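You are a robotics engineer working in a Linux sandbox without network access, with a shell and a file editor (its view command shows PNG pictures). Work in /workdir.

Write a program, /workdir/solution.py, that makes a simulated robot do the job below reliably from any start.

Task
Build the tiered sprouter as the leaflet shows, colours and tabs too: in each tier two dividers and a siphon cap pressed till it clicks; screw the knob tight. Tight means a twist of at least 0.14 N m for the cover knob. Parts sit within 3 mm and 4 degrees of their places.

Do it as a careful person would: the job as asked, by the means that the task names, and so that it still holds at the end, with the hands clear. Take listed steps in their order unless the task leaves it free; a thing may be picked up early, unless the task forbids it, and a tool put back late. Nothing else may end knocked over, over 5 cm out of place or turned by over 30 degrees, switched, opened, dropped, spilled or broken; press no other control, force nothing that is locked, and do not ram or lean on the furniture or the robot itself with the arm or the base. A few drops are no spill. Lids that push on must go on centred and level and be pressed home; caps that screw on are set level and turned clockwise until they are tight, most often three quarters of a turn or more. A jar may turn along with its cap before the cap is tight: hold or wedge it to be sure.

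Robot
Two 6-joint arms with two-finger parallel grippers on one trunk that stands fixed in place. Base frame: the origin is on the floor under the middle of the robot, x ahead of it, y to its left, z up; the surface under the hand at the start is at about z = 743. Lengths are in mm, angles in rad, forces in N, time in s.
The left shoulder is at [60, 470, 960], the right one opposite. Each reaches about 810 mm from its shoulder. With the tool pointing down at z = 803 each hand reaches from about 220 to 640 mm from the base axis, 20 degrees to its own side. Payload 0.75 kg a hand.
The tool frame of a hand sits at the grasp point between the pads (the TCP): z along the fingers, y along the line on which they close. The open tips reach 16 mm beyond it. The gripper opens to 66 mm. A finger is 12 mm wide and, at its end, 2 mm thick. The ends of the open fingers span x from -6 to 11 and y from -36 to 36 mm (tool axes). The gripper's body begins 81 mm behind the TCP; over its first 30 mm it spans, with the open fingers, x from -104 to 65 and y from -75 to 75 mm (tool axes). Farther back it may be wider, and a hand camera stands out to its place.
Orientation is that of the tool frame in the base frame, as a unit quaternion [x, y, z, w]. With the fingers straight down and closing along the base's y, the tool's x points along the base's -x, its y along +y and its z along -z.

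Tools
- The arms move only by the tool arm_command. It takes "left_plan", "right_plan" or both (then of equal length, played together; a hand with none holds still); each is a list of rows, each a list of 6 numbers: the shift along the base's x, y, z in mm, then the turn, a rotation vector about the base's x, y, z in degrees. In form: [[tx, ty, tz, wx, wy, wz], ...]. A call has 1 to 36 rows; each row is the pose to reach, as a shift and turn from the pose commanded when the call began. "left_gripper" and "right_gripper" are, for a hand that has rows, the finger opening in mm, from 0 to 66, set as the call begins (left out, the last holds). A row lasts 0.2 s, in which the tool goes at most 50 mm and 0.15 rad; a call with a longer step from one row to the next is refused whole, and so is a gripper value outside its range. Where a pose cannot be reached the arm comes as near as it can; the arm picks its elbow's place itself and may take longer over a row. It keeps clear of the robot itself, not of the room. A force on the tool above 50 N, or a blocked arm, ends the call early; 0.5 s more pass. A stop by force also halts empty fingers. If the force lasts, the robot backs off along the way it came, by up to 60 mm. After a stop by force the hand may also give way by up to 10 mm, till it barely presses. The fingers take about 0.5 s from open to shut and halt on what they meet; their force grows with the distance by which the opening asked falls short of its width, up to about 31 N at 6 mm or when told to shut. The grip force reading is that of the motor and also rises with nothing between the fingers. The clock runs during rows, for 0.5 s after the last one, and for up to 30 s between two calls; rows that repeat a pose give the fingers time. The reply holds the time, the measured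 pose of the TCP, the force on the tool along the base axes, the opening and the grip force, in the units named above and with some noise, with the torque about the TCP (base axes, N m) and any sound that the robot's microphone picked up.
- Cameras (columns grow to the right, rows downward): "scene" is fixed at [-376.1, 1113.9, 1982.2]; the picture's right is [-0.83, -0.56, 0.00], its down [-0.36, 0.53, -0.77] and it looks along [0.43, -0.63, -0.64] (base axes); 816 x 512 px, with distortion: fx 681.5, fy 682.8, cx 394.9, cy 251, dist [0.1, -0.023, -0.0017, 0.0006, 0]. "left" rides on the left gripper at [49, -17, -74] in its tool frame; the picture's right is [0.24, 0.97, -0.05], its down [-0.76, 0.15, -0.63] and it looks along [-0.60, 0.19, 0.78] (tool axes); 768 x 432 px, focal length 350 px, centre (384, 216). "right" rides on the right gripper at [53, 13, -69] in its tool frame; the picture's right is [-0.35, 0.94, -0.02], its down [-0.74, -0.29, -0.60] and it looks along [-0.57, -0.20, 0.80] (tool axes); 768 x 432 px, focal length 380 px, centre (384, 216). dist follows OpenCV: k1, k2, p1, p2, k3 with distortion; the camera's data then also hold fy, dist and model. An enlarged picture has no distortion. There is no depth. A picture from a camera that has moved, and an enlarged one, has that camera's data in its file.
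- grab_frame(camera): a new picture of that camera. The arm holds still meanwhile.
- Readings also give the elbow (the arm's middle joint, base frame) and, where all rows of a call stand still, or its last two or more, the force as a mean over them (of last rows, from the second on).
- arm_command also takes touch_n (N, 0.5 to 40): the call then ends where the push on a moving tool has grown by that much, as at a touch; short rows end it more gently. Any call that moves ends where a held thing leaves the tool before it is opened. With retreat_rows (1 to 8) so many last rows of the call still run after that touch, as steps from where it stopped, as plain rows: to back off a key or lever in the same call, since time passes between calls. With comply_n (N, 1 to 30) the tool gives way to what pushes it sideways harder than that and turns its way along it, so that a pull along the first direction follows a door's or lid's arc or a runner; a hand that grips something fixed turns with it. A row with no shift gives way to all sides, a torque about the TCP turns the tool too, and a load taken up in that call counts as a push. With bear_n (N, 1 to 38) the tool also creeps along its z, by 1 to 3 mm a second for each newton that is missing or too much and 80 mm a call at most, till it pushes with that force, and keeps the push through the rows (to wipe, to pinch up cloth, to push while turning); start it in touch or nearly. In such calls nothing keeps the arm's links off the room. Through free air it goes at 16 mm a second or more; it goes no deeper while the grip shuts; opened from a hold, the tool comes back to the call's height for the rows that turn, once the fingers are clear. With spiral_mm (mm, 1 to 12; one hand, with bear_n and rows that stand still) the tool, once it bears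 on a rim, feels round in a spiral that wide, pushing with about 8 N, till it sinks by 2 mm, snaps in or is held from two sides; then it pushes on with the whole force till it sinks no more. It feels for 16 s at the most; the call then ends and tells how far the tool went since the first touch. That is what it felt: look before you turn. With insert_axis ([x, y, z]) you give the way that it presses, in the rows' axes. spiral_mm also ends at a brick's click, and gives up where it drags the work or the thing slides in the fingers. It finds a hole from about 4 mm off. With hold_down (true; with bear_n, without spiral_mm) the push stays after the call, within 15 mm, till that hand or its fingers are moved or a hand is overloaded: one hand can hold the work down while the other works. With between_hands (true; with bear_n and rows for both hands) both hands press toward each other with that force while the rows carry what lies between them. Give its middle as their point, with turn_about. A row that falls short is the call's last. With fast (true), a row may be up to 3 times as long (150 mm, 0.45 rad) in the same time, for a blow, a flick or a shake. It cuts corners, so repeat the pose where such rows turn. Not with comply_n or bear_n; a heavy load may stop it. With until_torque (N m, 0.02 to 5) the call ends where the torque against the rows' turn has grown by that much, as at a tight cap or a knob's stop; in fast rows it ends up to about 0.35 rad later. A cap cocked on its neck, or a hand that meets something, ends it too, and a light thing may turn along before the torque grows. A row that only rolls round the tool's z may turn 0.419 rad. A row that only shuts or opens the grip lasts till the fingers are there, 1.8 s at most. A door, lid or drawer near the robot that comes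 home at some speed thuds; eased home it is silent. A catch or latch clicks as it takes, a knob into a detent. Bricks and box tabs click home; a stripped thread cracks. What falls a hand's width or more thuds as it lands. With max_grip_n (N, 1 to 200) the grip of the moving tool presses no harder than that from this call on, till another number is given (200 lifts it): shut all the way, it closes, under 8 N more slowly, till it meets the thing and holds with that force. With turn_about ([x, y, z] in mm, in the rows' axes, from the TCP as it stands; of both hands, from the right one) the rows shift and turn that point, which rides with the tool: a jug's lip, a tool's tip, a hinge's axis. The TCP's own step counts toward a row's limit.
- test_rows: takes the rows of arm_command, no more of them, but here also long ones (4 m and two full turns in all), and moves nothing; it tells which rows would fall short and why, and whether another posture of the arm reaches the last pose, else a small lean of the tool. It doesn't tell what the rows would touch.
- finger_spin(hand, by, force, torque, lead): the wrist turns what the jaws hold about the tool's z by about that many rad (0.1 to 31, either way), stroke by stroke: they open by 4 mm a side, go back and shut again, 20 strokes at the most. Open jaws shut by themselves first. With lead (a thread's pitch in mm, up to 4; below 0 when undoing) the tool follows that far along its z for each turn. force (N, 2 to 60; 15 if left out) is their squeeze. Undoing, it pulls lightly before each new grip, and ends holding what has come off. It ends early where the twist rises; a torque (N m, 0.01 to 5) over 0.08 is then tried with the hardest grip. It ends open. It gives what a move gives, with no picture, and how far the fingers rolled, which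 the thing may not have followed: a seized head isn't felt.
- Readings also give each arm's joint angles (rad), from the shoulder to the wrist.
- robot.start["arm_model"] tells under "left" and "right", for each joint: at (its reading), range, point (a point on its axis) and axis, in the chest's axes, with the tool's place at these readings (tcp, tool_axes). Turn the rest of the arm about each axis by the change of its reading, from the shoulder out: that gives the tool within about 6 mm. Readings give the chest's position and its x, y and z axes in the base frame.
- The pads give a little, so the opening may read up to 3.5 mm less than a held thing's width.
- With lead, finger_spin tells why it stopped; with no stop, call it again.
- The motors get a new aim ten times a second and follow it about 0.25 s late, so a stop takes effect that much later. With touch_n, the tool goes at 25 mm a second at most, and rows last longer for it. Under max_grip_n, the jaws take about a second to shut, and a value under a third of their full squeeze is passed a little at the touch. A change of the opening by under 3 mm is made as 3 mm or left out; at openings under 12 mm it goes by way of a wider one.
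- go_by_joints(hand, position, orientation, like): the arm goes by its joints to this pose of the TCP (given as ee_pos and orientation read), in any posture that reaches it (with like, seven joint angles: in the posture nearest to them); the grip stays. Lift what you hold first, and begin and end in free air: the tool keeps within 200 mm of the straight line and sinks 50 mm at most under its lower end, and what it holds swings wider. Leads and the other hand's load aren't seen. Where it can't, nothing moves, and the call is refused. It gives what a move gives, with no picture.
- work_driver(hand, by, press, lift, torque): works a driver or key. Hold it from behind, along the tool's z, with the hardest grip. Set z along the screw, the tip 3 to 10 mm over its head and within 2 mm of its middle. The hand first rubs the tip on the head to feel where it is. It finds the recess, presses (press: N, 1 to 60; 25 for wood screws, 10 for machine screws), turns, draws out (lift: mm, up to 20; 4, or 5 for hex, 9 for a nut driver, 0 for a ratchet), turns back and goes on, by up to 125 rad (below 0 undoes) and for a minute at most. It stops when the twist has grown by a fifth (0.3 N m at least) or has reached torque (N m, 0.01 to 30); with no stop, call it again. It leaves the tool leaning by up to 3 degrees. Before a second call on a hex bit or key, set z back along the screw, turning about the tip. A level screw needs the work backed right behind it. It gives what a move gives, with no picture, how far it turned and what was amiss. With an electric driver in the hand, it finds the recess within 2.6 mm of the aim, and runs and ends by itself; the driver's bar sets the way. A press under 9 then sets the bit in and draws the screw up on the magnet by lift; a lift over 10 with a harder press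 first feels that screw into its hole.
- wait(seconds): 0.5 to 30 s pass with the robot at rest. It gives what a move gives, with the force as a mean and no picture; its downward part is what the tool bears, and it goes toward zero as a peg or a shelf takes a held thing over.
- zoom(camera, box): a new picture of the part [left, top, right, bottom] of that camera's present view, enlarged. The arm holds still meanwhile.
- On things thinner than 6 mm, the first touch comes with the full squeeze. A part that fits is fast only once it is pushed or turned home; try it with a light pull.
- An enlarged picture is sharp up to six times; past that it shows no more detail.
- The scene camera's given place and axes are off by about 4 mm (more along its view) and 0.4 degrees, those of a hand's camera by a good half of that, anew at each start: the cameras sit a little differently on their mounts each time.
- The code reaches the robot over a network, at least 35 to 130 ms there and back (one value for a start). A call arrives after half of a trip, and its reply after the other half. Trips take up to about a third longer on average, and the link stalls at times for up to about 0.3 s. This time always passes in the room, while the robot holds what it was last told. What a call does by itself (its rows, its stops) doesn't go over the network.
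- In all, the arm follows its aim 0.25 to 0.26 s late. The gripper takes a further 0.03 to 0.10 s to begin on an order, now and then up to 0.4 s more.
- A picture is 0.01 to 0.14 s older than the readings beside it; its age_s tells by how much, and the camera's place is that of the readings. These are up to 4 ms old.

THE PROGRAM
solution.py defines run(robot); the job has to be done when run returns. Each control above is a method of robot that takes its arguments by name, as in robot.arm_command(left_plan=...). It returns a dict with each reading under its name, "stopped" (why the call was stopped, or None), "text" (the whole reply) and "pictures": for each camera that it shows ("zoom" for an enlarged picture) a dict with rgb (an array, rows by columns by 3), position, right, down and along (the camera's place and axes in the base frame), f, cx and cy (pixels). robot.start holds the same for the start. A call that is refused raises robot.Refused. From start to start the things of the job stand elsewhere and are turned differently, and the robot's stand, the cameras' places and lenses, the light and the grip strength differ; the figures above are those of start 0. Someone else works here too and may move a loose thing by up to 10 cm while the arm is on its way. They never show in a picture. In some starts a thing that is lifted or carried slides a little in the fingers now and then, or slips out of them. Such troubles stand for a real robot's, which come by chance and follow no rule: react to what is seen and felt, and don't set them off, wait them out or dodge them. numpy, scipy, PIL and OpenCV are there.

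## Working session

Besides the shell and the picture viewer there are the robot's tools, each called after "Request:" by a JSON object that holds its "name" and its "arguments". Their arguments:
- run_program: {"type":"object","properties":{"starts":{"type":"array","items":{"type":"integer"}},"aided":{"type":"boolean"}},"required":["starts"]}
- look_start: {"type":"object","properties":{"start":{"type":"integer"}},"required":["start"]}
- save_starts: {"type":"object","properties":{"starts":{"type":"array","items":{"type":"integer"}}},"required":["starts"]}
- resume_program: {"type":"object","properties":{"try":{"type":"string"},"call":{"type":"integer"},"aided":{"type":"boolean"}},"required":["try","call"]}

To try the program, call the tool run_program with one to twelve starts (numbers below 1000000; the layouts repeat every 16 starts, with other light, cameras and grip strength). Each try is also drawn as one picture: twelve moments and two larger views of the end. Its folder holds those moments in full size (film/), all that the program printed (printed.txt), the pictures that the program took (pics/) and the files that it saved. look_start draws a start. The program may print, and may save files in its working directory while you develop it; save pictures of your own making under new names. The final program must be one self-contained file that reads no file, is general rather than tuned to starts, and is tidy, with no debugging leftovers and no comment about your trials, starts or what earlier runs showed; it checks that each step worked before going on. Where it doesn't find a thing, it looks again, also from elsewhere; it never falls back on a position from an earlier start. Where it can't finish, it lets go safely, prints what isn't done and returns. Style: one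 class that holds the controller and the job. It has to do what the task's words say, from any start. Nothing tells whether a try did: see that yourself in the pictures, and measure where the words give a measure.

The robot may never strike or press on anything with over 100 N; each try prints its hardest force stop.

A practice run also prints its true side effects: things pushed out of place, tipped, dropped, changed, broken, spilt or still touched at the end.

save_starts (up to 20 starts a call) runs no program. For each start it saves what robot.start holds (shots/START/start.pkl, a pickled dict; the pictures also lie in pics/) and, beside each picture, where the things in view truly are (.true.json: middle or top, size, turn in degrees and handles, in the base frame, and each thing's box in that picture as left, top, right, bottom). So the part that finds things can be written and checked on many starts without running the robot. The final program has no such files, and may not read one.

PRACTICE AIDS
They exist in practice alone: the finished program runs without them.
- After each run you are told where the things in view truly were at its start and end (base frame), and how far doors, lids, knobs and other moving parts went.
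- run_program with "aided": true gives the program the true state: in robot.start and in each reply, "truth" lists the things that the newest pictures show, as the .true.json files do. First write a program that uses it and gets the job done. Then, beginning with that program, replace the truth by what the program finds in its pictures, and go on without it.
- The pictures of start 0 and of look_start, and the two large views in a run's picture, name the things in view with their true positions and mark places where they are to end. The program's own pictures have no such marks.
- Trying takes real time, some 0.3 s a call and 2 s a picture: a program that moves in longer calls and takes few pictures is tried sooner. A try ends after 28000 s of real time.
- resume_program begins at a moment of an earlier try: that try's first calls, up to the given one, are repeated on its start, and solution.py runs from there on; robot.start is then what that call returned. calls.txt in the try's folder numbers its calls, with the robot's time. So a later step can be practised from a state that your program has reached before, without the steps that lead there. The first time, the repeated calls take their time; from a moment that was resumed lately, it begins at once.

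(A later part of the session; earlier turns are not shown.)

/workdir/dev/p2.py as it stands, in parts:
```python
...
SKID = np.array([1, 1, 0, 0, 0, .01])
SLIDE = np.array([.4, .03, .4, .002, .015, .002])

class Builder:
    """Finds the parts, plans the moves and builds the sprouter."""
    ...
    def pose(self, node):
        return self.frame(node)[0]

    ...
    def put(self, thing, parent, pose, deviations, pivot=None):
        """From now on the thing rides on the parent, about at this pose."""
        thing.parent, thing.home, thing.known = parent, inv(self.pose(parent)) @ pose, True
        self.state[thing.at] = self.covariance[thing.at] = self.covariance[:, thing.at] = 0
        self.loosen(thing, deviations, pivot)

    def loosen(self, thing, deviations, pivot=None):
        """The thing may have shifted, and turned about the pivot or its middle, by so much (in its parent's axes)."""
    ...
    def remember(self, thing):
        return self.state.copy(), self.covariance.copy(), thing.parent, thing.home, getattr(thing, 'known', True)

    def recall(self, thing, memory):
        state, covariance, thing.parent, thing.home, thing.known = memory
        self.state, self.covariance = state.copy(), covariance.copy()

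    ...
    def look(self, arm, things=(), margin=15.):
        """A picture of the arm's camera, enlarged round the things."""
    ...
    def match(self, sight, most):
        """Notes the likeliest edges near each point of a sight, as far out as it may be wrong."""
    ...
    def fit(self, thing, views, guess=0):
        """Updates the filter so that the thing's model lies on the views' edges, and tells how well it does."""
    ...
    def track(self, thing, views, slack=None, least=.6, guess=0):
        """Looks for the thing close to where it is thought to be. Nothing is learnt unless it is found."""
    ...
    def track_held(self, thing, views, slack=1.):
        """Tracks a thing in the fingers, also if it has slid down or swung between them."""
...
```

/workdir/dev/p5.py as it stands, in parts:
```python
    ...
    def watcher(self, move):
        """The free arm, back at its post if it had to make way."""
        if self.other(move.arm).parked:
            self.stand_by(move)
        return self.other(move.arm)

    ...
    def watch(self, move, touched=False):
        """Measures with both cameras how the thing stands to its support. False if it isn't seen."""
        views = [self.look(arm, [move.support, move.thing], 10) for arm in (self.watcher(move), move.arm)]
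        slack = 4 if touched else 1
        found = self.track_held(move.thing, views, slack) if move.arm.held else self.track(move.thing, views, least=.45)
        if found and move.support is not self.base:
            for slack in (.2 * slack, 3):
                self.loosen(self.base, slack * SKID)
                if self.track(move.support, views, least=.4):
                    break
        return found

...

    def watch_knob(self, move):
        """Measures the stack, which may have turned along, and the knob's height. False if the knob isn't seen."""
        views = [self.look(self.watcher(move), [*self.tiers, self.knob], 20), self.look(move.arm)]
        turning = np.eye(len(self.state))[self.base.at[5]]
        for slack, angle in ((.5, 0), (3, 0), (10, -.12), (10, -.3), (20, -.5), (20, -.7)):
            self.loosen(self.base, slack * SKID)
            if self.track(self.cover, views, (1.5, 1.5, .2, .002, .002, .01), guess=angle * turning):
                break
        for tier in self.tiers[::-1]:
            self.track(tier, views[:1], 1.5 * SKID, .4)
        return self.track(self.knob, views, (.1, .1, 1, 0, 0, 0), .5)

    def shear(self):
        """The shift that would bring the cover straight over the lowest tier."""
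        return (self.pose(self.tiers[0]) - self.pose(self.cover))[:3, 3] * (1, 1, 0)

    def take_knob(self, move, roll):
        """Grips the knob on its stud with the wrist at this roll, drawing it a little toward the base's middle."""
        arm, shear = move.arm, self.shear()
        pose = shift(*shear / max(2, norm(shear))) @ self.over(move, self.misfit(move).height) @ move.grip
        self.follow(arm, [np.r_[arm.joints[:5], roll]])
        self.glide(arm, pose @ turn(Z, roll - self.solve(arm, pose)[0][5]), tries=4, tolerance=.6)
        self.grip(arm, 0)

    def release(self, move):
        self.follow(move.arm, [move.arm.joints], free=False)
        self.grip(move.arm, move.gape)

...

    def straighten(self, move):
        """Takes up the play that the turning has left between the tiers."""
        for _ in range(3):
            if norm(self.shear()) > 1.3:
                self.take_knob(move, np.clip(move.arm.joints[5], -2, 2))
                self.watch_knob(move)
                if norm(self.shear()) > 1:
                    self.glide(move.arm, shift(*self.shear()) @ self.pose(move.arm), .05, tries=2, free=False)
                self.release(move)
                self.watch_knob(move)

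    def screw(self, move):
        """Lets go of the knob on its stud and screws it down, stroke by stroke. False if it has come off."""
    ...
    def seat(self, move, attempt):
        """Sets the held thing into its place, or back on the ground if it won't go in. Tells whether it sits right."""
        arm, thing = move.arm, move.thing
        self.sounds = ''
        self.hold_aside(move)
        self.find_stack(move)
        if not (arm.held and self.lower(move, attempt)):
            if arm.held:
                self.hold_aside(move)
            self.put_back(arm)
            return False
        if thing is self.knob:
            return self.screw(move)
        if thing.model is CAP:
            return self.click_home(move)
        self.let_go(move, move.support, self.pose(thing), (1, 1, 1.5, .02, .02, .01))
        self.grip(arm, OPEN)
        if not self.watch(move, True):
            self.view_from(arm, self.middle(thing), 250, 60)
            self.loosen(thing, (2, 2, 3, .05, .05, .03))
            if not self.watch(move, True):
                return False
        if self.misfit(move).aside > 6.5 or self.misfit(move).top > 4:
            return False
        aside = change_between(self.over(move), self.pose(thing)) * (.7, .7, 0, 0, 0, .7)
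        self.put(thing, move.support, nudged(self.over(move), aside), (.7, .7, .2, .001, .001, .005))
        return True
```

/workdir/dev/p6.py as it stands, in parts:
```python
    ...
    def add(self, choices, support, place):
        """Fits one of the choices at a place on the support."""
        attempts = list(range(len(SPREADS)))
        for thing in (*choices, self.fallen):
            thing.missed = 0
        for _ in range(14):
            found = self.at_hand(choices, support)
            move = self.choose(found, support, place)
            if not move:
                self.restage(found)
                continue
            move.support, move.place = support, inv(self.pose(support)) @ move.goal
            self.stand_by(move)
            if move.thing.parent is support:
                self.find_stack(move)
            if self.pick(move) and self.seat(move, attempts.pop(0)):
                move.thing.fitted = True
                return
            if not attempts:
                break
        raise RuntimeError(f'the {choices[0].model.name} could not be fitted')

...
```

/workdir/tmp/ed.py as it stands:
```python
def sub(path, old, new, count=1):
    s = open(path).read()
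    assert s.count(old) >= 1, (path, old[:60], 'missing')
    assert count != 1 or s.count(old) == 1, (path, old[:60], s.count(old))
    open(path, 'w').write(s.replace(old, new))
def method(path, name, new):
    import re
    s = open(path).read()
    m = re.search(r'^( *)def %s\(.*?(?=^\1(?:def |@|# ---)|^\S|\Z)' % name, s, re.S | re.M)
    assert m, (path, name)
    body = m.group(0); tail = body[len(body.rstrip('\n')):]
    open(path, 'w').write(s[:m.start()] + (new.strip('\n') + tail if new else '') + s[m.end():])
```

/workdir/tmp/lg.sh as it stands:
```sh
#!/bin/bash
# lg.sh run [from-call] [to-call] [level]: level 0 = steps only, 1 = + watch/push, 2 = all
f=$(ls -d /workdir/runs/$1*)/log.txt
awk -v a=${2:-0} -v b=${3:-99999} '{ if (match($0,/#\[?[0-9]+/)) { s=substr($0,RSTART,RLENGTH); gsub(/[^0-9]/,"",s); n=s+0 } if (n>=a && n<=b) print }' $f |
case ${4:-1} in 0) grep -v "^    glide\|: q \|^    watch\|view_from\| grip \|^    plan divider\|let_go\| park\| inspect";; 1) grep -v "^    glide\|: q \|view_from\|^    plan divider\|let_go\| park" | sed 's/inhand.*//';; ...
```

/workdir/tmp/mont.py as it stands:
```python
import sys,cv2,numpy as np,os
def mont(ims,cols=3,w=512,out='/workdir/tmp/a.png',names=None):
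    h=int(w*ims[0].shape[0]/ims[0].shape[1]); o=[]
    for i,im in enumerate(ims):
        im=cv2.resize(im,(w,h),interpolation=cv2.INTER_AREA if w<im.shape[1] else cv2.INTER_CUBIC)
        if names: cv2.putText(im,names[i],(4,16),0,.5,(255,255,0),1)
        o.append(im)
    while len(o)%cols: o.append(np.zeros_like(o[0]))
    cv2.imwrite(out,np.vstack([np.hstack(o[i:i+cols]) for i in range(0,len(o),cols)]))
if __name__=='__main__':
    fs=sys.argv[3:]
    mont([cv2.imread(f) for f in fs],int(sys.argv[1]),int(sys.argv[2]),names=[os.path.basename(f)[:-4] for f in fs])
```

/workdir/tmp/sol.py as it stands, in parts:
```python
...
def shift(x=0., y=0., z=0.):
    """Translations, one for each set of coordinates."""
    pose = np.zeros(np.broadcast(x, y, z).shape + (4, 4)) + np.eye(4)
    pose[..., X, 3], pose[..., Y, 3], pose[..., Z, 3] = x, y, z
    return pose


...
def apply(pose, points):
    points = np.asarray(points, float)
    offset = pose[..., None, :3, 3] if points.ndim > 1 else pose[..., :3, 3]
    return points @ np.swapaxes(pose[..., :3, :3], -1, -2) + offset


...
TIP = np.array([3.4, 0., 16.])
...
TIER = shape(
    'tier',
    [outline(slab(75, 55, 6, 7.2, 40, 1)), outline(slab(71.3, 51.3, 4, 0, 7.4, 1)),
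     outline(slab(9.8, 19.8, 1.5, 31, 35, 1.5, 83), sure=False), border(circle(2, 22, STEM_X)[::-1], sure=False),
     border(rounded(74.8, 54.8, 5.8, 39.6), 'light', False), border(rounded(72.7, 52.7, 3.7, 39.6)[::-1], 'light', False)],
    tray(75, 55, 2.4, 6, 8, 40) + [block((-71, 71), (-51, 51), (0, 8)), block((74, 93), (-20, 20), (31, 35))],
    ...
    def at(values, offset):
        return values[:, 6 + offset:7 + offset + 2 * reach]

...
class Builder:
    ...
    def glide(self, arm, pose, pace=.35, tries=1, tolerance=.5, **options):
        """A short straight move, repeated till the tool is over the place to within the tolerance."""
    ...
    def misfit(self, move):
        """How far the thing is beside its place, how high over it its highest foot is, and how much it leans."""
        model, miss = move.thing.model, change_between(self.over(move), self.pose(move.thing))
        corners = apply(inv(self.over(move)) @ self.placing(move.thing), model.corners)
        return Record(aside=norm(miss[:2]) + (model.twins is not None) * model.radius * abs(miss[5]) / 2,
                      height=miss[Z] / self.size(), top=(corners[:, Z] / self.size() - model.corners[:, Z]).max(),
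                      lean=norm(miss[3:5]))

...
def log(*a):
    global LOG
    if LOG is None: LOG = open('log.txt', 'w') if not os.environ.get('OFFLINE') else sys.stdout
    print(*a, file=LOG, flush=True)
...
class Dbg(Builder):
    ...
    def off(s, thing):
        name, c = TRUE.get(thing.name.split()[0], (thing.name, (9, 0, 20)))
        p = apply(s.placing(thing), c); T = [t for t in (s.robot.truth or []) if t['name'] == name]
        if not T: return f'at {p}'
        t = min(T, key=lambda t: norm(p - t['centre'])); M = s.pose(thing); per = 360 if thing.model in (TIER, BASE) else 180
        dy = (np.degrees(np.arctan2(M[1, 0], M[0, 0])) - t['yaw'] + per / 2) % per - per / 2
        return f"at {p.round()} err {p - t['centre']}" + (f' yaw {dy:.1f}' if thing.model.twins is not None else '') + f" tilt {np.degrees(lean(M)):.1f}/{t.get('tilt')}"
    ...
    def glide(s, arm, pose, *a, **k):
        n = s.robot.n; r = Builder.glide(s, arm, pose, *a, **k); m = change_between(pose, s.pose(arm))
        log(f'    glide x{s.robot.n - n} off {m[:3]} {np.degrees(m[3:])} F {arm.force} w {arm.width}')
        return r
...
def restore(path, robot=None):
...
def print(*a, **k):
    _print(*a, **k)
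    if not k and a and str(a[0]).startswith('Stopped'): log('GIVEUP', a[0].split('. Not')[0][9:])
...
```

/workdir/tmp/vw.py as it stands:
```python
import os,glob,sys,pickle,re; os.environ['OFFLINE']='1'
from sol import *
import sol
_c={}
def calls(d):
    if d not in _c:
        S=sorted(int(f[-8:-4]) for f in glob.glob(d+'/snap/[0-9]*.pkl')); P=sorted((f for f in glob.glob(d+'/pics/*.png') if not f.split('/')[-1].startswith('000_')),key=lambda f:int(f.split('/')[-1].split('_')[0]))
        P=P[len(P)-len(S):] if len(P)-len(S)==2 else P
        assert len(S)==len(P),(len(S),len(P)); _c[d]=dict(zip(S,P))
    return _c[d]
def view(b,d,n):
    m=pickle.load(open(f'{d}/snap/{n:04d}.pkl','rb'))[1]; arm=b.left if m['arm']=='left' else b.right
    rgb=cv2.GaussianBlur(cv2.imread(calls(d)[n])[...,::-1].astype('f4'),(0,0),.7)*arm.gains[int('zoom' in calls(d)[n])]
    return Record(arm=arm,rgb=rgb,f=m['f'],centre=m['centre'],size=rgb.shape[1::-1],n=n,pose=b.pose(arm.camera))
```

View /workdir/tmp/a.png

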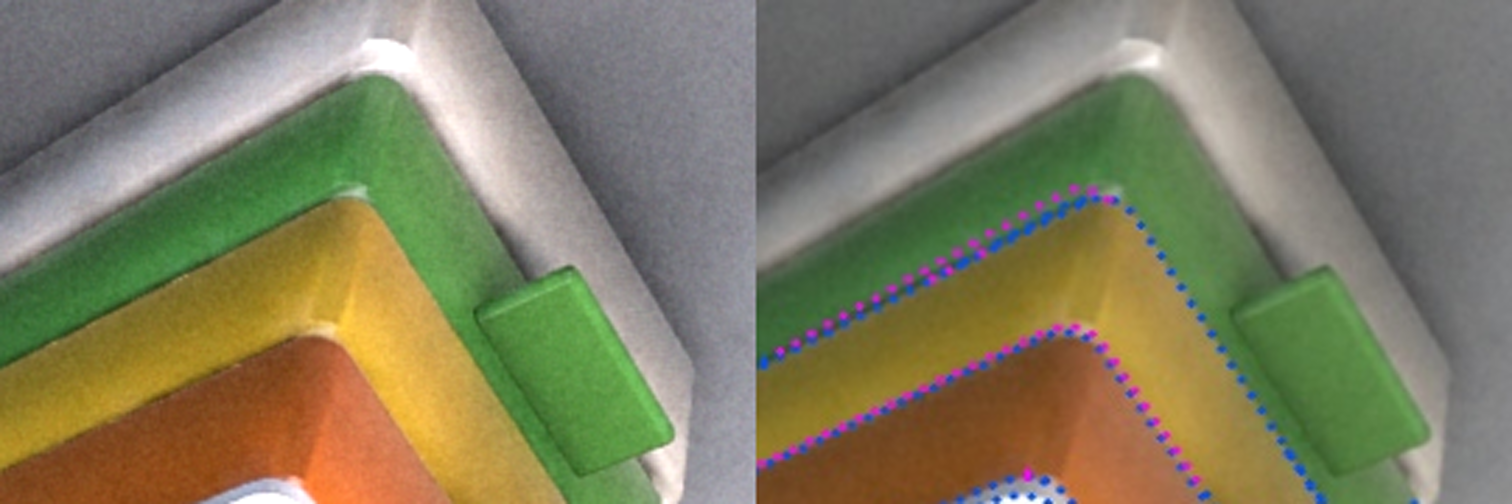

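```bash
cd /workdir; cat > tmp/e.py <<'E'
from ed import *
sub('dev/p2.py',"SLIDE = np","SEATED = (.8, .8, .2, .001, .001, .007)\nSLIDE = np")
sub('dev/p5.py',"aside), (.7, .7, .2, .001, .001, .005))","aside), SEATED)")
sub('dev/p6.py',"move.thing.fitted = True","move.thing.fitted, move.thing.place = True, move.place")
method('dev/p5.py','watch_knob','''    def watch_knob(self, move):
        """Measures the stack, which may have turned along, and the knob's height. False if the knob isn't seen."""
        views = [self.look(self.watcher(move), [*self.tiers, self.knob], 20), self.look(move.arm)]
        for thing in (*self.tiers, self.cover):
            self.put(thing, thing.parent, self.pose(thing.parent) @ thing.place, SEATED)
        turning = np.eye(len(self.state))[self.base.at[5]]
        for slack, angle in ((2, 0), (4, 0), (10, -.12), (10, -.3), (20, -.5), (20, -.7)):
            self.loosen(self.base, slack * SKID)
            if self.track(self.cover, views, guess=angle * turning):
                break
        for tier in self.tiers[:0:-1]:
            self.track(tier, views[:1], least=.4)
        return self.track(self.knob, views, (.1, .1, 1, 0, 0, 0), .5)
''')
method('dev/p5.py','shear','''    def shear(self):
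        """The shift that would bring the cover straight over the middle tier."""
        return (self.pose(self.tiers[1]) - self.pose(self.cover))[:3, 3] * (1, 1, 0)
''')
sub('dev/p5.py',"shear / max(2, norm(shear))","shear / max(1.3, norm(shear))")
sub('dev/p5.py',"toward the base's middle","toward the stack's middle")
method('dev/p5.py','straighten','''    def straighten(self, move):
        """Takes up the play that the turning has left in the stack, whose lower half has given way like its upper."""
        beyond = self.shear() / 2
        for _ in range(3):
            if norm(self.shear() + beyond) > 1.3:
                self.take_knob(move, np.clip(move.arm.joints[5], -2, 2))
                self.watch_knob(move)
                if norm(self.shear() + beyond) > 1:
                    self.glide(move.arm, shift(*self.shear() + beyond) @ self.pose(move.arm), .05, tries=2, free=False)
                self.release(move)
                self.watch_knob(move)
''')
E
PYTHONPATH=tmp python3 tmp/e.py; ./mk.sh; W=190 tmp/lg.sh 048_start67 100 199 2 | grep -v "glide x1" | head -90
```

```text
  #[101] r green tier: q 0.41 sc 0.50 sh 0.11 su 0 at [ 479. -197.  767.] err [ 6.4 -1.8  1.6] yaw 0.1 tilt 0.1/0
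    #103 grip (0,) w 2.2 N 32.7 F [ 0.8 -0.1  3.5]
#104 t=224 seat . 0
  #[105] l base: q 0.93 sc 0.88 sh 0.97 su 0 at [370.  20. 759.] err [ 8.1 -2.   0.9] yaw -0.0 tilt 0.2/0
  #[107, 108] lr green tier: q 0.88 sc 0.74 sh 0.46 su 3 at [379.  21. 823.] err [ 7.  -0.5  2.9] yaw 0.2 tilt 1.0/1
    watch True off [-1.4 -0.3 27.8] [-0.5  0.7  0.2] inhand [ 0.4  0.3 -0.8 -0.5  0.1  0.3]
#108 t=230 thread . 6 1.6
#108 t=230 line_up . 12 [0.0, 0.0, 0.0] False
  #[110, 111] lr green tier: q 0.95 sc 0.76 sh 0.42 su 1 at [380.  21. 808.] err [ 6.5 -1.1  2.8] yaw -0.3 tilt 0.5/0
    watch True off [ 0.3  0.3 12.6] [-0.   0.3 -0.2] inhand [ 0.3  0.3 -1.  -0.5 -0.1  0.4]
    #120 stir 3: moved [ 0.7  0.8 -3.7] h 6.0 -> 2.4 off [0.3 2.1] F [-5.   0.4  0.7]
  #[121, 122] lr green tier: q 0.81 sc 0.73 sh 0.45 su 4 at [379.  20. 798.] err [ 7.  -2.8  3.3] yaw -0.8 tilt 1.7/1
    watch True off [-0.8 -1.1  3.1] [-1.6  0.4  0.3] inhand [ 2.1  0.3 -2.1 -0.3  1.3  0.6]
    #122 past 6 False: h 2.4 top 3.4 -> 5.0 off [0.3 2.1] -> [-1.3  0.2]
    #123 stir 5: moved [ 1.1 -1.  -1.2] h 3.0 -> 2.1 off [-0.  -0.9] F [ 3.  -0.9  2. ]
  #[124, 125] lr green tier: q 0.68 sc 0.68 sh 0.43 su 11 at [381.  18. 798.] err [ 7.6 -4.5  4.5] yaw 0.5 tilt 3.2/0
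    watch True off [ 1.3 -3.4  3.1] [-3.2 -0.6  0.7] inhand [ 5.3 -0.1 -3.4  0.7  3.3  0.4]
    #125 past 6 False: h 2.1 top 3.5 -> 6.7 off [-0.  -0.9] -> [-2.6 -2.7]
#125 t=248 line_up . 12 [0.0, 0.0, 0.0] True
    glide x2 off [-0.4 -1.2 -2.3] [-0.1  0.2 -0.2] F [ 1.9  6.7 -4.1] w 2.2
  #[128, 129] lr green tier: q 0.97 sc 0.72 sh 0.44 su 9 at [379.  22. 803.] err [ 8.  -1.6  2.1] yaw -0.2 tilt 3.7/3
    watch True off [-0.8  3.1  8. ] [ 3.6  0.7 -0.1] inhand [ 1.5  0.1 -0.5  0.  -0.4  0.3]
  #[131, 132] lr green tier: q 0.94 sc 0.77 sh 0.42 su 4 at [379.  20. 808.] err [ 7.5 -2.1  1.6] yaw -0.1 tilt 0.6/0
    watch True off [ 0.1 -0.5 12.3] [ 0.6 -0.3  0.1] inhand [ 1.7  0.1  0.8  0.4 -0.8  0.1]
    #138 stir 3: moved [-1.3  0.3 -4.1] h 5.0 -> 1.0 off [-0.3 -0.2] F [-4.6 -0.5  2.4]
  #[139, 140] lr green tier: q 0.68 sc 0.71 sh 0.43 su 7 at [379.  18. 799.] err [ 7.5 -5.1  3.1] yaw -0.4 tilt 4.5/1
    watch True off [ 0.  -4.3  3.9] [-4.5  0.1 -0.2] inhand [ 5.5  0.1 -2.4  0.3  2.9  0.7]
    #140 past 6 False: h 1.0 top 1.8 -> 8.1 off [-0.3 -0.2] -> [-3.9 -1.9]
    #141 stir 5: moved [ 2.7  1.1 -1.3] h 3.7 -> 2.9 off [-1.2 -0.9] F [-6.5 -0.3  0.5]
    #141 past 6 False: h 2.9 top 6.9 -> 6.9 off [-1.2 -0.9] -> [-1.2 -0.9]
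#141 t=268 line_up . 12 [0.0, 2.0, 0.0] True
    glide x2 off [0.5 0.1 1.3] [ 0.1 -0.  -0.2] F [ 0.6  1.2 -3. ] w 2.2
  #[144, 145] lr green tier: q 0.93 sc 0.73 sh 0.39 su 7 at [380.  25. 807.] err [ 8.1 -1.8  1.7] yaw 0.0 tilt 4.4/4
    watch True off [ 0.7  6.2 11.4] [4.4 0.  0.3] inhand [ 1.6  0.1  0.1  0.4 -1.3  0.4]
  #[147, 148] lr green tier: q 0.95 sc 0.78 sh 0.42 su 1 at [380.  23. 809.] err [ 7.9 -2.3  1.1] yaw -0.1 tilt 0.5/1
    watch True off [ 0.7  2.3 13.7] [ 0.5 -0.2  0.2] inhand [ 1.6  0.1  0.8  0.4 -1.5  0.1]
    #154 stir 3: moved [ 0.4 -0.3 -2.9] h 4.3 -> 1.4 off [ 1.4 -0.3] F [-0.5 -0.3  0.7]
  #[155, 156] lr green tier: q 0.82 sc 0.71 sh 0.14 su 8 at [380.  21. 799.] err [ 7.9 -2.6  2.9] yaw 0.2 tilt 2.0/1
    watch True off [0.3 0.2 3.6] [-1.9  0.6 -0.6] inhand [ 2.5  0.2 -1.9  0.  -0.1  0.7]
    #156 past 6 False: h 1.4 top 2.3 -> 5.9 off [ 1.4 -0.3] -> [ 0.4 -0.2]
    #157 stir 5: moved [ 0.8  1.2 -1.5] h 3.4 -> 2.2 off [1.4 1. ] F [-5.6 -0.5  1. ]
  #[158, 159] lr green tier: q 0.90 sc 0.74 sh 0.12 su 2 at [379.  22. 798.] err [ 7.1 -2.8  3.1] yaw -0.5 tilt 1.7/1
    watch True off [-0.5  1.3  2.7] [-1.6  0.4 -1.3] inhand [ 3.1  0.3 -2.6  0.  -0.2  1.3]
    #159 past 6 False: h 2.2 top 4.3 -> 4.6 off [1.4 1. ] -> [1. 1.]
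#159 t=286 line_up . 12 [0.0, -2.0, 0.0] True
    glide x2 off [-0.5 -0.6 -1.2] [-0.3  0.2  0.2] F [-1.4 -2.2 -3.7] w 2.2
  #[162, 163] lr green tier: q 0.91 sc 0.75 sh 0.46 su 4 at [379.  20. 806.] err [ 7.6 -1.6  2.5] yaw -0.5 tilt 1.0/1
    watch True off [-1.2 -0.  10.1] [0.4 0.8 0.7] inhand [ 1.7  0.4 -1.8 -0.6 -0.8  0.8]
    #167 stir 3: moved [-0.2  0.7 -2. ] h 6.8 -> 4.5 off [-0.6 -0.2] F [-7.7  0.4  5.7]
    #168 stir 5: moved [ 0.4  0.2 -0.2] h 4.5 -> 4.4 off [0.2 0.2] F [1.9 0.8 7.8]
    #168 past 6 False: h 4.4 top 5.4 -> 5.4 off [0.2 0.2] -> [0.2 0.2]
#168 t=300 line_up . 12 [2.0, 0.0, 0.0] True
  #[170, 171] lr green tier: q 0.76 sc 0.72 sh 0.43 su 2 at [381.  20. 809.] err [ 7.2 -1.3  3.1] yaw -0.2 tilt 3.0/3
    watch True off [ 1.6 -1.7 13.6] [-3.   0.1 -0.1] inhand [ 3.1  0.6 -2.1 -0.7  2.7  0.8]
  #[173, 174] lr green tier: q 0.79 sc 0.72 sh 0.44 su 1 at [381.  21. 808.] err [ 7.2 -1.3  3. ] yaw -0.2 tilt 0.2/0
    watch True off [ 1.6  0.4 12.4] [-0.   0.1 -0. ] inhand [ 3.   0.7 -2.5 -0.8  2.9  0.9]
    #178 stir 3: moved [-0.7  0.4 -2.6] h 8.1 -> 5.5 off [1.9 0. ] F [0.9 2.3 5.1]
    #179 stir 5: moved [-0.1  1.9 -1.9] h 5.5 -> 3.3 off [1.1 1.8] F [2.1 1.8 3.6]
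  #[180, 181] lr green tier: q 0.64 sc 0.69 sh 0.45 su 2 at [379.  21. 799.] err [ 6.5 -2.5  3.4] yaw -0.3 tilt 1.9/1
    watch True off [-1.  -0.4  3.7] [-1.8  0.  -0.1] inhand [ 5.2  0.7 -3.5 -0.6  4.5  1. ]
    #181 past 6 False: h 3.3 top 3.8 -> 5.3 off [1.1 1.8] -> [-0.7  0.7]
#181 t=314 line_up . 12 [-2.0, 0.0, 0.0] True
  #[183, 184] lr green tier: q 0.85 sc 0.78 sh 0.48 su 1 at [378.  21. 808.] err [ 7.4 -1.3  3. ] yaw -0.3 tilt 0.6/1
    watch True off [-1.   0.8 12.1] [ 0.6 -0.4 -0.1] inhand [ 3.9  0.7 -3.1 -0.7  3.7  0.8]
    #190 stir 3: moved [ 1.3 -0.4 -0.6] h 3.0 -> 2.6 off [0.8 1.6] F [-0.3 -0.3  2.2]
  #[191, 192] lr green tier: q 0.73 sc 0.72 sh 0.19 su 1 at [379.  21. 798.] err [ 6.7 -2.   3.3] yaw -0.2 tilt 0.9/0
    watch True off [-0.9  0.6  2.4] [-0.7  0.3  0. ] inhand [ 4.9  0.8 -3.4 -0.7  3.8  0.8]
    #192 past 6 True: h 2.6 top 3.5 -> 3.3 off [0.8 1.6] -> [0.2 1.1]
#193 t=328 let_go . base [369.0, 21.0, 778.0] [1.0, 1.0, 1.5, 0.02, 0.02, 0.01]
    #195 grip ((22.10337388329049),) w 22.3 N 0.0 F [-0.9 -2.5 -3.3]
    #197 grip (66.0,) w 65.7 N 0.1 F [ 2.5  4.8 -3. ]
  #[198, 199] lr green tier: q 0.91 sc 0.76 sh 0.51 su 11 at [379.  21. 797.] err [ 7.7 -2.   3. ] yaw 0.1 tilt 0.0/0
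    watch True off [-0.5  0.3  1.3] [ 0.  -0.2  0.3] inhand [ 0.1 -0.2 -1.2  0.1  0.   0.5]
#199 t=334 add . green tier [-24.0, 0.0, 8.0]
    plan divider 1: right cost 2.0 tilts 0 0 w 4.2 goal [344.  21. 783.] lean 0 yaw -180 cpu 0.0
    plan divider 2: right cost 2.0 tilts 0 0 w 4.2 goal [344.  21. 783.] lean 0 yaw -180 cpu 0.0
    plan divider 3: right cost 2.5 tilts 8 8 w 4.2 goal [344.  21. 783.] lean 0 yaw -180 cpu 0.0
    plan divider 4: right cost 2.0 tilts 0 0 w 4.2 goal [344.  21. 783.] lean 0 yaw -180 cpu 0.0
    plan divider 5: right cost 2.8 tilts 16 16 w 4.2 goal [344.  21. 783.] lean 0 yaw -180 cpu 0.0
    plan divider 6: right cost 2.3 tilts 8 8 w 4.2 goal [344.  21. 783.] lean 0 yaw -180 cpu 0.0
#199 t=334 park right
```

```bash
cd /workdir; python3 tmp/mont.py 2 760 runs/048_start67/ov/{0131,0132,0139,0140}.jpg
```

```text
(no output)
```

View /workdir/tmp/a.png

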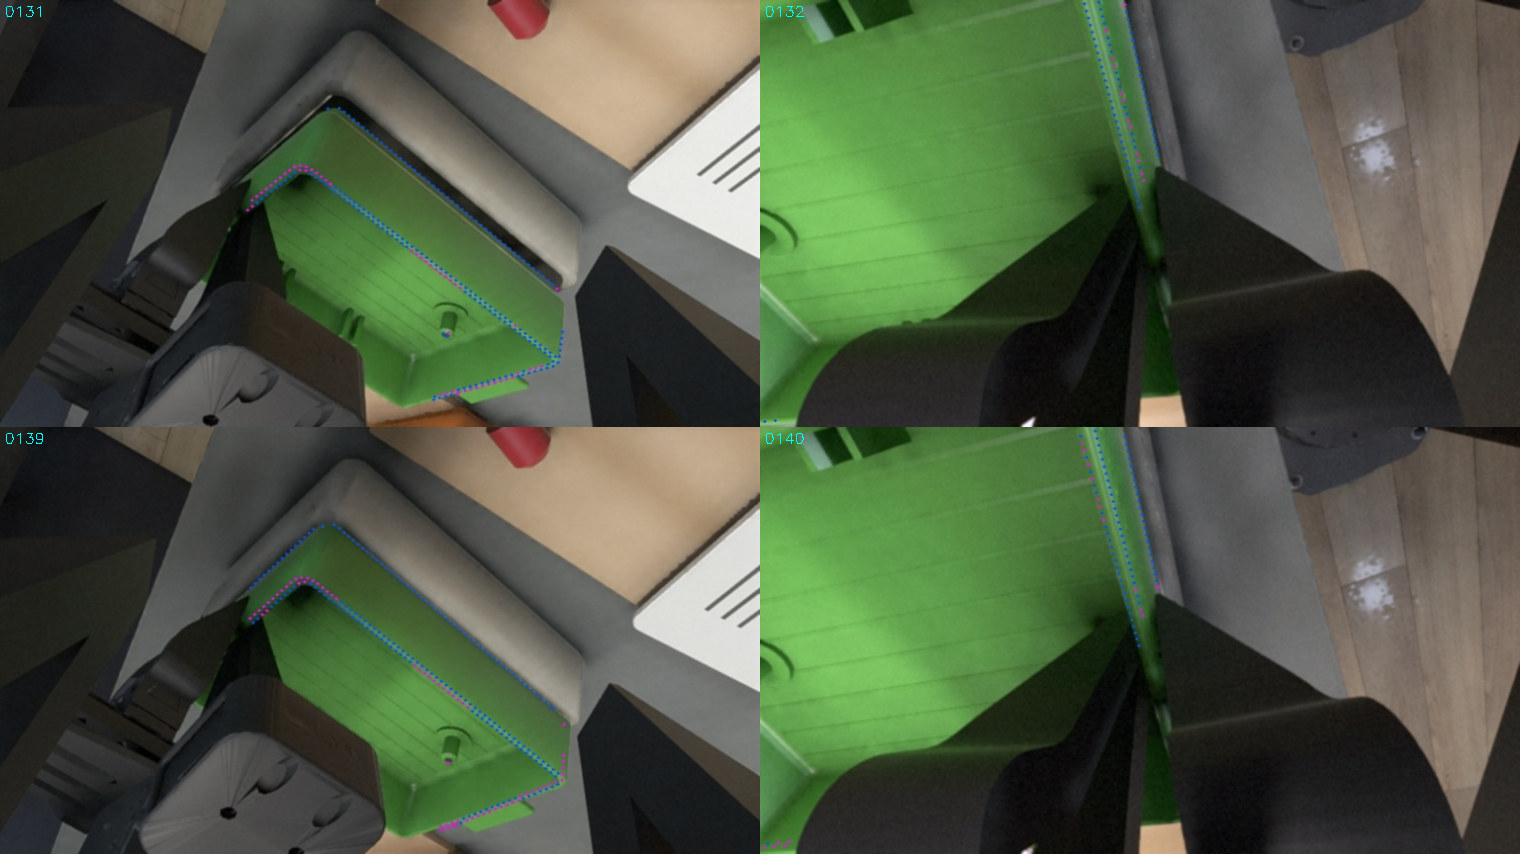

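```bash
cd /workdir/tmp; cat > t10.py <<'E'
from vw import *
sol.log=lambda *a:0
R=[]
for d in sorted(glob.glob('../runs/04[78]_*')):
    C=calls(d)
    for l in open(d+'/log.txt'):
        g=re.match(r'    #(\d+) past (\d+) (\w+)',l)
        if not g: continue
        n=int(g[1]); gate=int(g[2])
        if n not in C or n-1 not in C: continue
        b,m=restore(f'{d}/snap/{n:04d}.pkl'); arm=b.left if b.left.held else b.right
        if not arm.held or arm.held is b.knob: continue
        mv=arm.move; t=mv.thing; V=[view(b,d,n-1),view(b,d,n)]; mem=b.remember(t); out=[]; top0=b.misfit(mv).top-gate
        for sl in (.5,4):
            b.recall(t,mem); b.loosen(t,sl*SLIDE,apply(b.pose(arm),TIP)); r=Builder.fit(b,t,V)
            if mv.support is not b.base: b.loosen(b.base,.8*SKID); b.track(mv.support,V,least=.4)
            out+=[r.quality,r.score,r.surprise,b.misfit(mv).top-gate,np.degrees(b.misfit(mv).lean)]
        tt=float(b.off(t).split('/')[-1])
        R.append([t in b.large,tt]+out)
        if (out[3]<-1.8)!=(out[8]<-1.8) or abs(out[4]-out[9])>1.5: print(d[-2:],n,t.name[:8],gate,g[3][0],'top0 %.1f'%top0,'true',tt,'| q %.2f sc %.2f su %2.0f top %4.1f lean %.1f '*2%tuple(out))
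R=np.array(R); print(len(R))
for k in (0,1):
    S=R[R[:,0]==k]; print((S[:,6]-S[:,1]).std(),(S[:,11]-S[:,1]).std())
E
python3 t10.py
```

```text
54 282 yellow t 6 F top0 -4.1 true 1.0 | q 0.54 sc 0.54 su  6 top -3.0 lean 1.0 | q 0.55 sc 0.57 su 10 top -0.3 lean 1.9 
54 285 yellow t 6 F top0 -1.3 true 0.0 | q 0.46 sc 0.50 su  3 top -1.6 lean 1.4 | q 0.47 sc 0.50 su  2 top -2.7 lean 1.2 
60 348 divider  18 T top0 -3.5 true 5.0 | q 0.83 sc 0.66 su  1 top -3.0 lean 0.4 | q 0.87 sc 0.69 su  6 top -1.3 lean 2.0 
60 512 divider  18 F top0 -3.8 true 13.0 | q 0.35 sc 0.42 su 41 top -3.3 lean 0.5 | q 0.83 sc 0.92 su 19 top 10.3 lean 12.1 
62 105 green ti 6 F top0 -3.6 true 0.0 | q 0.65 sc 0.75 su  1 top -3.7 lean 0.7 | q 0.62 sc 0.56 su  5 top -0.7 lean 2.7 
62 108 green ti 6 F top0 -1.9 true 0.0 | q 0.59 sc 0.56 su  3 top -1.9 lean 2.7 | q 0.62 sc 0.58 su  5 top -1.2 lean 2.9 
62 124 green ti 6 T top0 -4.0 true 1.0 | q 0.74 sc 0.75 su 11 top -3.9 lean 0.6 | q 0.64 sc 0.57 su  5 top -1.7 lean 2.1 
67 125 green ti 6 F top0 -2.5 true 0.0 | q 0.71 sc 0.72 su  4 top -3.1 lean 0.7 | q 0.67 sc 0.68 su 10 top  0.7 lean 3.2 
67 140 green ti 6 F top0 -4.2 true 1.0 | q 0.89 sc 0.73 su 11 top -3.4 lean 0.7 | q 0.68 sc 0.71 su  7 top  2.1 lean 4.5 
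67 156 green ti 6 F top0 -3.7 true 1.0 | q 0.89 sc 0.74 su  7 top -3.9 lean 0.4 | q 0.91 sc 0.72 su  8 top -0.1 lean 1.9 
448
1.1154287414145516 0.8764408853788127
0.5629361868427202 0.7703029568703458
```

```bash
cd /workdir/tmp; sed -i 's/for sl in (.5,4)/for sl in (1,4)/; s/or arm.held is b.knob/or arm.held not in b.large/' t10.py; python3 t10.py 2>/dev/null; cd ..; W=190 tmp/lg.sh 048_start70 716 800 2 | grep -v "glide x1" | head -70
```

```text
54 282 yellow t 6 F top0 -4.1 true 1.0 | q 0.53 sc 0.54 su  5 top -2.9 lean 1.1 | q 0.55 sc 0.57 su 10 top -0.3 lean 1.9 
62 105 green ti 6 F top0 -3.6 true 0.0 | q 0.64 sc 0.52 su 11 top -1.9 lean 1.7 | q 0.62 sc 0.56 su  5 top -0.7 lean 2.7 
62 108 green ti 6 F top0 -1.9 true 0.0 | q 0.56 sc 0.56 su  2 top -1.9 lean 2.8 | q 0.62 sc 0.58 su  5 top -1.2 lean 2.9 
62 124 green ti 6 T top0 -4.0 true 1.0 | q 0.74 sc 0.75 su  9 top -3.9 lean 0.6 | q 0.64 sc 0.57 su  5 top -1.7 lean 2.1 
67 125 green ti 6 F top0 -2.5 true 0.0 | q 0.71 sc 0.72 su  2 top -3.4 lean 0.5 | q 0.67 sc 0.68 su 10 top  0.7 lean 3.2 
67 140 green ti 6 F top0 -4.2 true 1.0 | q 0.89 sc 0.74 su  9 top -3.3 lean 0.8 | q 0.68 sc 0.71 su  7 top  2.1 lean 4.5 
67 156 green ti 6 F top0 -3.7 true 1.0 | q 0.89 sc 0.75 su  5 top -3.9 lean 0.4 | q 0.91 sc 0.72 su  8 top -0.1 lean 1.9 
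104
nan nan
0.5716790476966191 0.7703029568703458
  #[716] l knob: q 0.83 sc 0.88 sh 1.00 su 0 at [339. 393. 760.] err [2.4 1.7 1.4] tilt 0.3/0
    #718 grip (0,) w 31.0 N 24.2 F [-0.8 -0.4  1.8]
#719 t=1093 seat . 0
  #[720] r cover: q 0.96 sc 0.98 sh 1.00 su 1 at [351. -35. 907.] err [ 3.8 -0.7  1.2] yaw 0.5 tilt 0.3/0
  #[722, 723] rl knob: q 0.84 sc 0.87 sh 0.75 su 3 at [354. -34. 955.] err [3.5 1.3 0.4] tilt 2.4/0
  #[722, 723] rl cover: q 0.95 sc 0.97 sh 0.96 su 3 at [351. -34. 907.] err [3.8 0.5 1.1] yaw 0.6 tilt 0.3/0
    watch True off [-2.6  0.8 32.5] [-1.4  1.  -0.1] inhand [-0.5  0.1 -0.4 -0.6  1.   0. ]
#723 t=1098 thread . 10 1
#723 t=1098 line_up . 16 [0.0, 0.0, 0.0] False
    glide x2 off [ 0.1  1.8 -2.4] [0.1 0.2 0.3] F [-1.7  3.  -0.1] w 31.0
  #[726, 727] rl knob: q 0.82 sc 0.85 sh 0.76 su 1 at [350. -32. 938.] err [3.5 0.3 0.6] tilt 0.3/1
  #[726, 727] rl cover: q 0.95 sc 0.97 sh 0.92 su 1 at [351. -34. 907.] err [3.8 0.4 1.1] yaw 0.6 tilt 0.3/0
    watch True off [-0.1 -1.9 14.5] [-0.  -0.   0.3] inhand [-0.6  0.1 -0.3 -0.7  0.8  0. ]
  #[731, 732] rl knob: q 0.81 sc 0.84 sh 0.76 su 0 at [352. -35. 934.] err [3.  0.4 1. ] tilt 0.7/2
  #[731, 732] rl cover: q 0.95 sc 0.97 sh 0.92 su 0 at [351. -34. 907.] err [3.8 0.4 1.1] yaw 0.6 tilt 0.3/0
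    watch True off [-0.9  1.3 10.8] [ 0.8 -0.2 -0.1] inhand [-0.7  0.1 -0.3 -0.6  0.4 -0. ]
#732 t=1107 knob_caught .
    glide x2 off [ 0.4 -0.7 -0. ] [-0.5 -0.3  0.2] F [ 0.7 -2.  -1.4] w 31.0
  #[735, 736] lr cover: q 0.95 sc 0.97 sh 0.92 su 0 at [351. -34. 907.] err [3.8 0.4 1.2] yaw 0.6 tilt 0.3/0
  #737 knob_caught FAILED
    #737 past 10 False: h 10.0 top 10.2 -> 13.4 off [1.5 0.4] -> [2.9 1. ]
#737 t=1112 line_up . 16 [0.0, 0.0, 0.0] True
  #[739, 740] rl knob: q 0.82 sc 0.85 sh 0.76 su 1 at [350. -34. 939.] err [3.4 1.1 0.7] tilt 0.4/2
  #[739, 740] rl cover: q 0.95 sc 0.97 sh 0.92 su 0 at [351. -33. 907.] err [3.8 0.5 1.1] yaw 0.6 tilt 0.3/0
    watch True off [ 0.5  0.2 15.5] [-0.1 -0.4 -0.1] inhand [-0.6  0.1 -0.3 -0.7  0.8 -0. ]
  #[743, 744] rl knob: q 0.77 sc 0.81 sh 0.76 su 1 at [352. -34. 934.] err [3.9 0.7 0.9] tilt 0.6/2
  #[743, 744] rl cover: q 0.95 sc 0.97 sh 0.92 su 0 at [351. -33. 907.] err [3.8 0.5 1.1] yaw 0.6 tilt 0.3/0
    watch True off [-0.8  1.  10.7] [ 0.3 -0.8  0.1] inhand [-0.7  0.  -0.3 -0.4  0.3 -0.2]
#744 t=1117 knob_caught .
  #[746, 747] lr cover: q 0.95 sc 0.97 sh 0.92 su 0 at [351. -34. 907.] err [3.7 0.4 1.2] yaw 0.6 tilt 0.3/0
  #748 knob_caught FAILED
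    #748 past 10 False: h 9.9 top 10.0 -> 10.1 off [1.4 0.4] -> [1.8 1.1]
#748 t=1120 line_up . 16 [0.0, 1.0, 0.0] True
  #[750, 751] rl knob: q 0.81 sc 0.84 sh 0.76 su 0 at [352. -34. 939.] err [3.  0.8 0.8] tilt 0.2/1
  #[750, 751] rl cover: q 0.95 sc 0.97 sh 0.93 su 1 at [351. -33. 907.] err [3.8 0.5 1.1] yaw 0.6 tilt 0.3/0
    watch True off [-1.2  0.9 15.6] [ 0.  -0.1  0.1] inhand [-0.6  0.1 -0.3 -0.7  0.8 -0.1]
  #[755, 756] rl knob: q 0.75 sc 0.81 sh 0.75 su 1 at [352. -33. 934.] err [3.1 1.2 0.7] tilt 0.5/1
  #[755, 756] rl cover: q 0.95 sc 0.97 sh 0.92 su 1 at [351. -34. 907.] err [3.9 0.5 1.1] yaw 0.6 tilt 0.3/0
    watch True off [-1.3 -0.4 10.6] [-0.3 -0.3 -0.1] inhand [-0.6  0.  -0.3 -0.5  0.5 -0.1]
#756 t=1126 knob_caught .
  #[758, 759] lr cover: q 0.95 sc 0.97 sh 0.92 su 0 at [351. -33. 907.] err [3.8 0.5 1.1] yaw 0.6 tilt 0.3/0
  #760 knob_caught FAILED
    #760 past 10 False: h 9.7 top 9.8 -> 10.3 off [0.3 1.5] -> [0.3 1.6]
#760 t=1130 line_up . 16 [0.0, -1.0, 0.0] True
  #[762, 763] rl knob: q 0.81 sc 0.84 sh 0.76 su 0 at [350. -33. 940.] err [3.  0.8 1.4] tilt 0.2/2
  #[762, 763] rl cover: q 0.95 sc 0.97 sh 0.93 su 1 at [351. -33. 907.] err [3.8 0.5 1.1] yaw 0.5 tilt 0.3/0
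    watch True off [ 0.5 -0.7 17. ] [-0.  -0.3 -0.1] inhand [-0.6  0.1 -0.4 -0.6  0.8 -0.1]
  #[766, 767] rl knob: q 0.76 sc 0.82 sh 0.75 su 0 at [350. -34. 933.] err [3.5 1.2 1. ] tilt 0.7/2
  #[766, 767] rl cover: q 0.94 sc 0.97 sh 0.92 su 1 at [351. -33. 907.] err [3.9 0.6 1.1] yaw 0.6 tilt 0.3/0
    watch True off [ 0.7  0.3 10. ] [ 0.  -0.9  0. ] inhand [-0.6  0.1 -0.3 -0.5  0.5 -0.1]
#767 t=1135 knob_caught .
  #[769, 770] lr cover: q 0.94 sc 0.97 sh 0.92 su 4 at [351. -34. 907.] err [4.2 1.3 0.8] yaw 0.4 tilt 0.4/0
  #771 knob_caught FAILED
    #771 past 10 False: h 9.1 top 9.3 -> 10.3 off [ 0.2 -0.5] -> [ 1.3 -0.8]
#771 t=1138 line_up . 16 [1.0, 0.0, 0.0] True
  #[773, 774] rl knob: q 0.81 sc 0.85 sh 0.76 su 0 at [350. -36. 940.] err [3.4 0.4 1. ] tilt 0.3/2
  #[773, 774] rl cover: q 0.95 sc 0.97 sh 0.92 su 1 at [351. -34. 907.] err [4.1 1.1 1.1] yaw 0.3 tilt 0.3/0
    watch True off [ 1.   1.5 16.8] [ 0.1 -0.5  0.3] inhand [-0.6  0.1 -0.4 -0.8  1.1 -0.1]
  #[779, 780] rl knob: q 0.69 sc 0.78 sh 0.74 su 2 at [351. -34. 929.] err [3.6 1.4 0.5] tilt 0.6/0
  #[779, 780] rl cover: q 0.91 sc 0.96 sh 0.92 su 4 at [351. -34. 907.] err [4.  1.5 0.1] yaw 0.1 tilt 0.3/0
    watch True off [ 0.2 -0.4  6. ] [-0.5 -0.6 -0. ] inhand [-0.5  0.1 -0.9 -0.6  0.7 -0.1]
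#780 t=1146 knob_caught .
    glide x2 off [-0.4  0.3 -2.5] [ 0.  -0.1 -0.1] F [ 2.2 -3.2 -4.7] w 31.0
  #[783, 784] lr cover: q 0.91 sc 0.96 sh 0.92 su 1 at [351. -33. 909.] err [3.7 0.9 0.6] yaw 0.2 tilt 0.3/0
    #785 past 10 True: h 5.5 top 5.7 -> 7.0 off [-0.5 -0.6] -> [0.6 0.4]
#785 t=1150 screw .
#785 t=1150 let_go . cover [351.0, -34.0, 921.0] [0.3, 0.3, 1.5, 0.01, 0.01, 0.0]
    #787 grip ((50.268684418584286),) w 50.0 N 0.1 F [ 2.9 -3.5  2.6]
#788 t=1154 approach .
#788 t=1154 view_from left [351.06, -33.38, 874.29] 310 40 -1.05 .
```

```bash
cd /workdir; cat > tmp/e.py <<'E'
from ed import *
sub('dev/p5.py',"""        slack = 4 if touched else 1
        found = self.track_held(move.thing, views, slack) if move.arm.held else self.track(move.thing, views, least=.45)
        if found and move.support is not self.base:
            for slack in (.2 * slack, 3):""","""        slack = 4 if touched and move.thing.model is not TIER else 1
        found = self.track_held(move.thing, views, slack) if move.arm.held else self.track(move.thing, views, least=.45)
        if found and move.support is not self.base:
            for slack in (.8 if touched else .2, 3):""")
E
PYTHONPATH=tmp python3 tmp/e.py; cat tmp/smoke.sh | head -40; rm -f runs/047_*/snap/[0-9]*.pkl; ./mk.sh && timeout 550 bash tmp/smoke.sh | cut -c1-400; ./mk.sh; df -h . | tail -1
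```

```text
cd /workdir; python3 tmp/mock.py ${1:-tmp/smoke.pkl} "Dbg.begin=Dbg.survey=lambda s:0; b.build()" 2>&1 | tail -${2:-4}; python3 tmp/su.py 000
Stopped: the knob does not screw down tight. Not fitted: knob.
mock ok 807
000/ 0 Bps |25 Tp:. |51 Dp:.:. |85 Dp:.:. |119 Crpsrpsp:. |174 Tp:. |201 Dp:.:. |235 Dp:.:. |269 Crpsrpsp:. |325 Tp:. |353 Dp:.:. |387 Dp:.:. |421 Crpsp:. |461 Vp:. |488 Kp:.kooootototooototoooo GIVEUP the knob does not screw down tight
/dev/vda        252G   22G   60G  27% /
```

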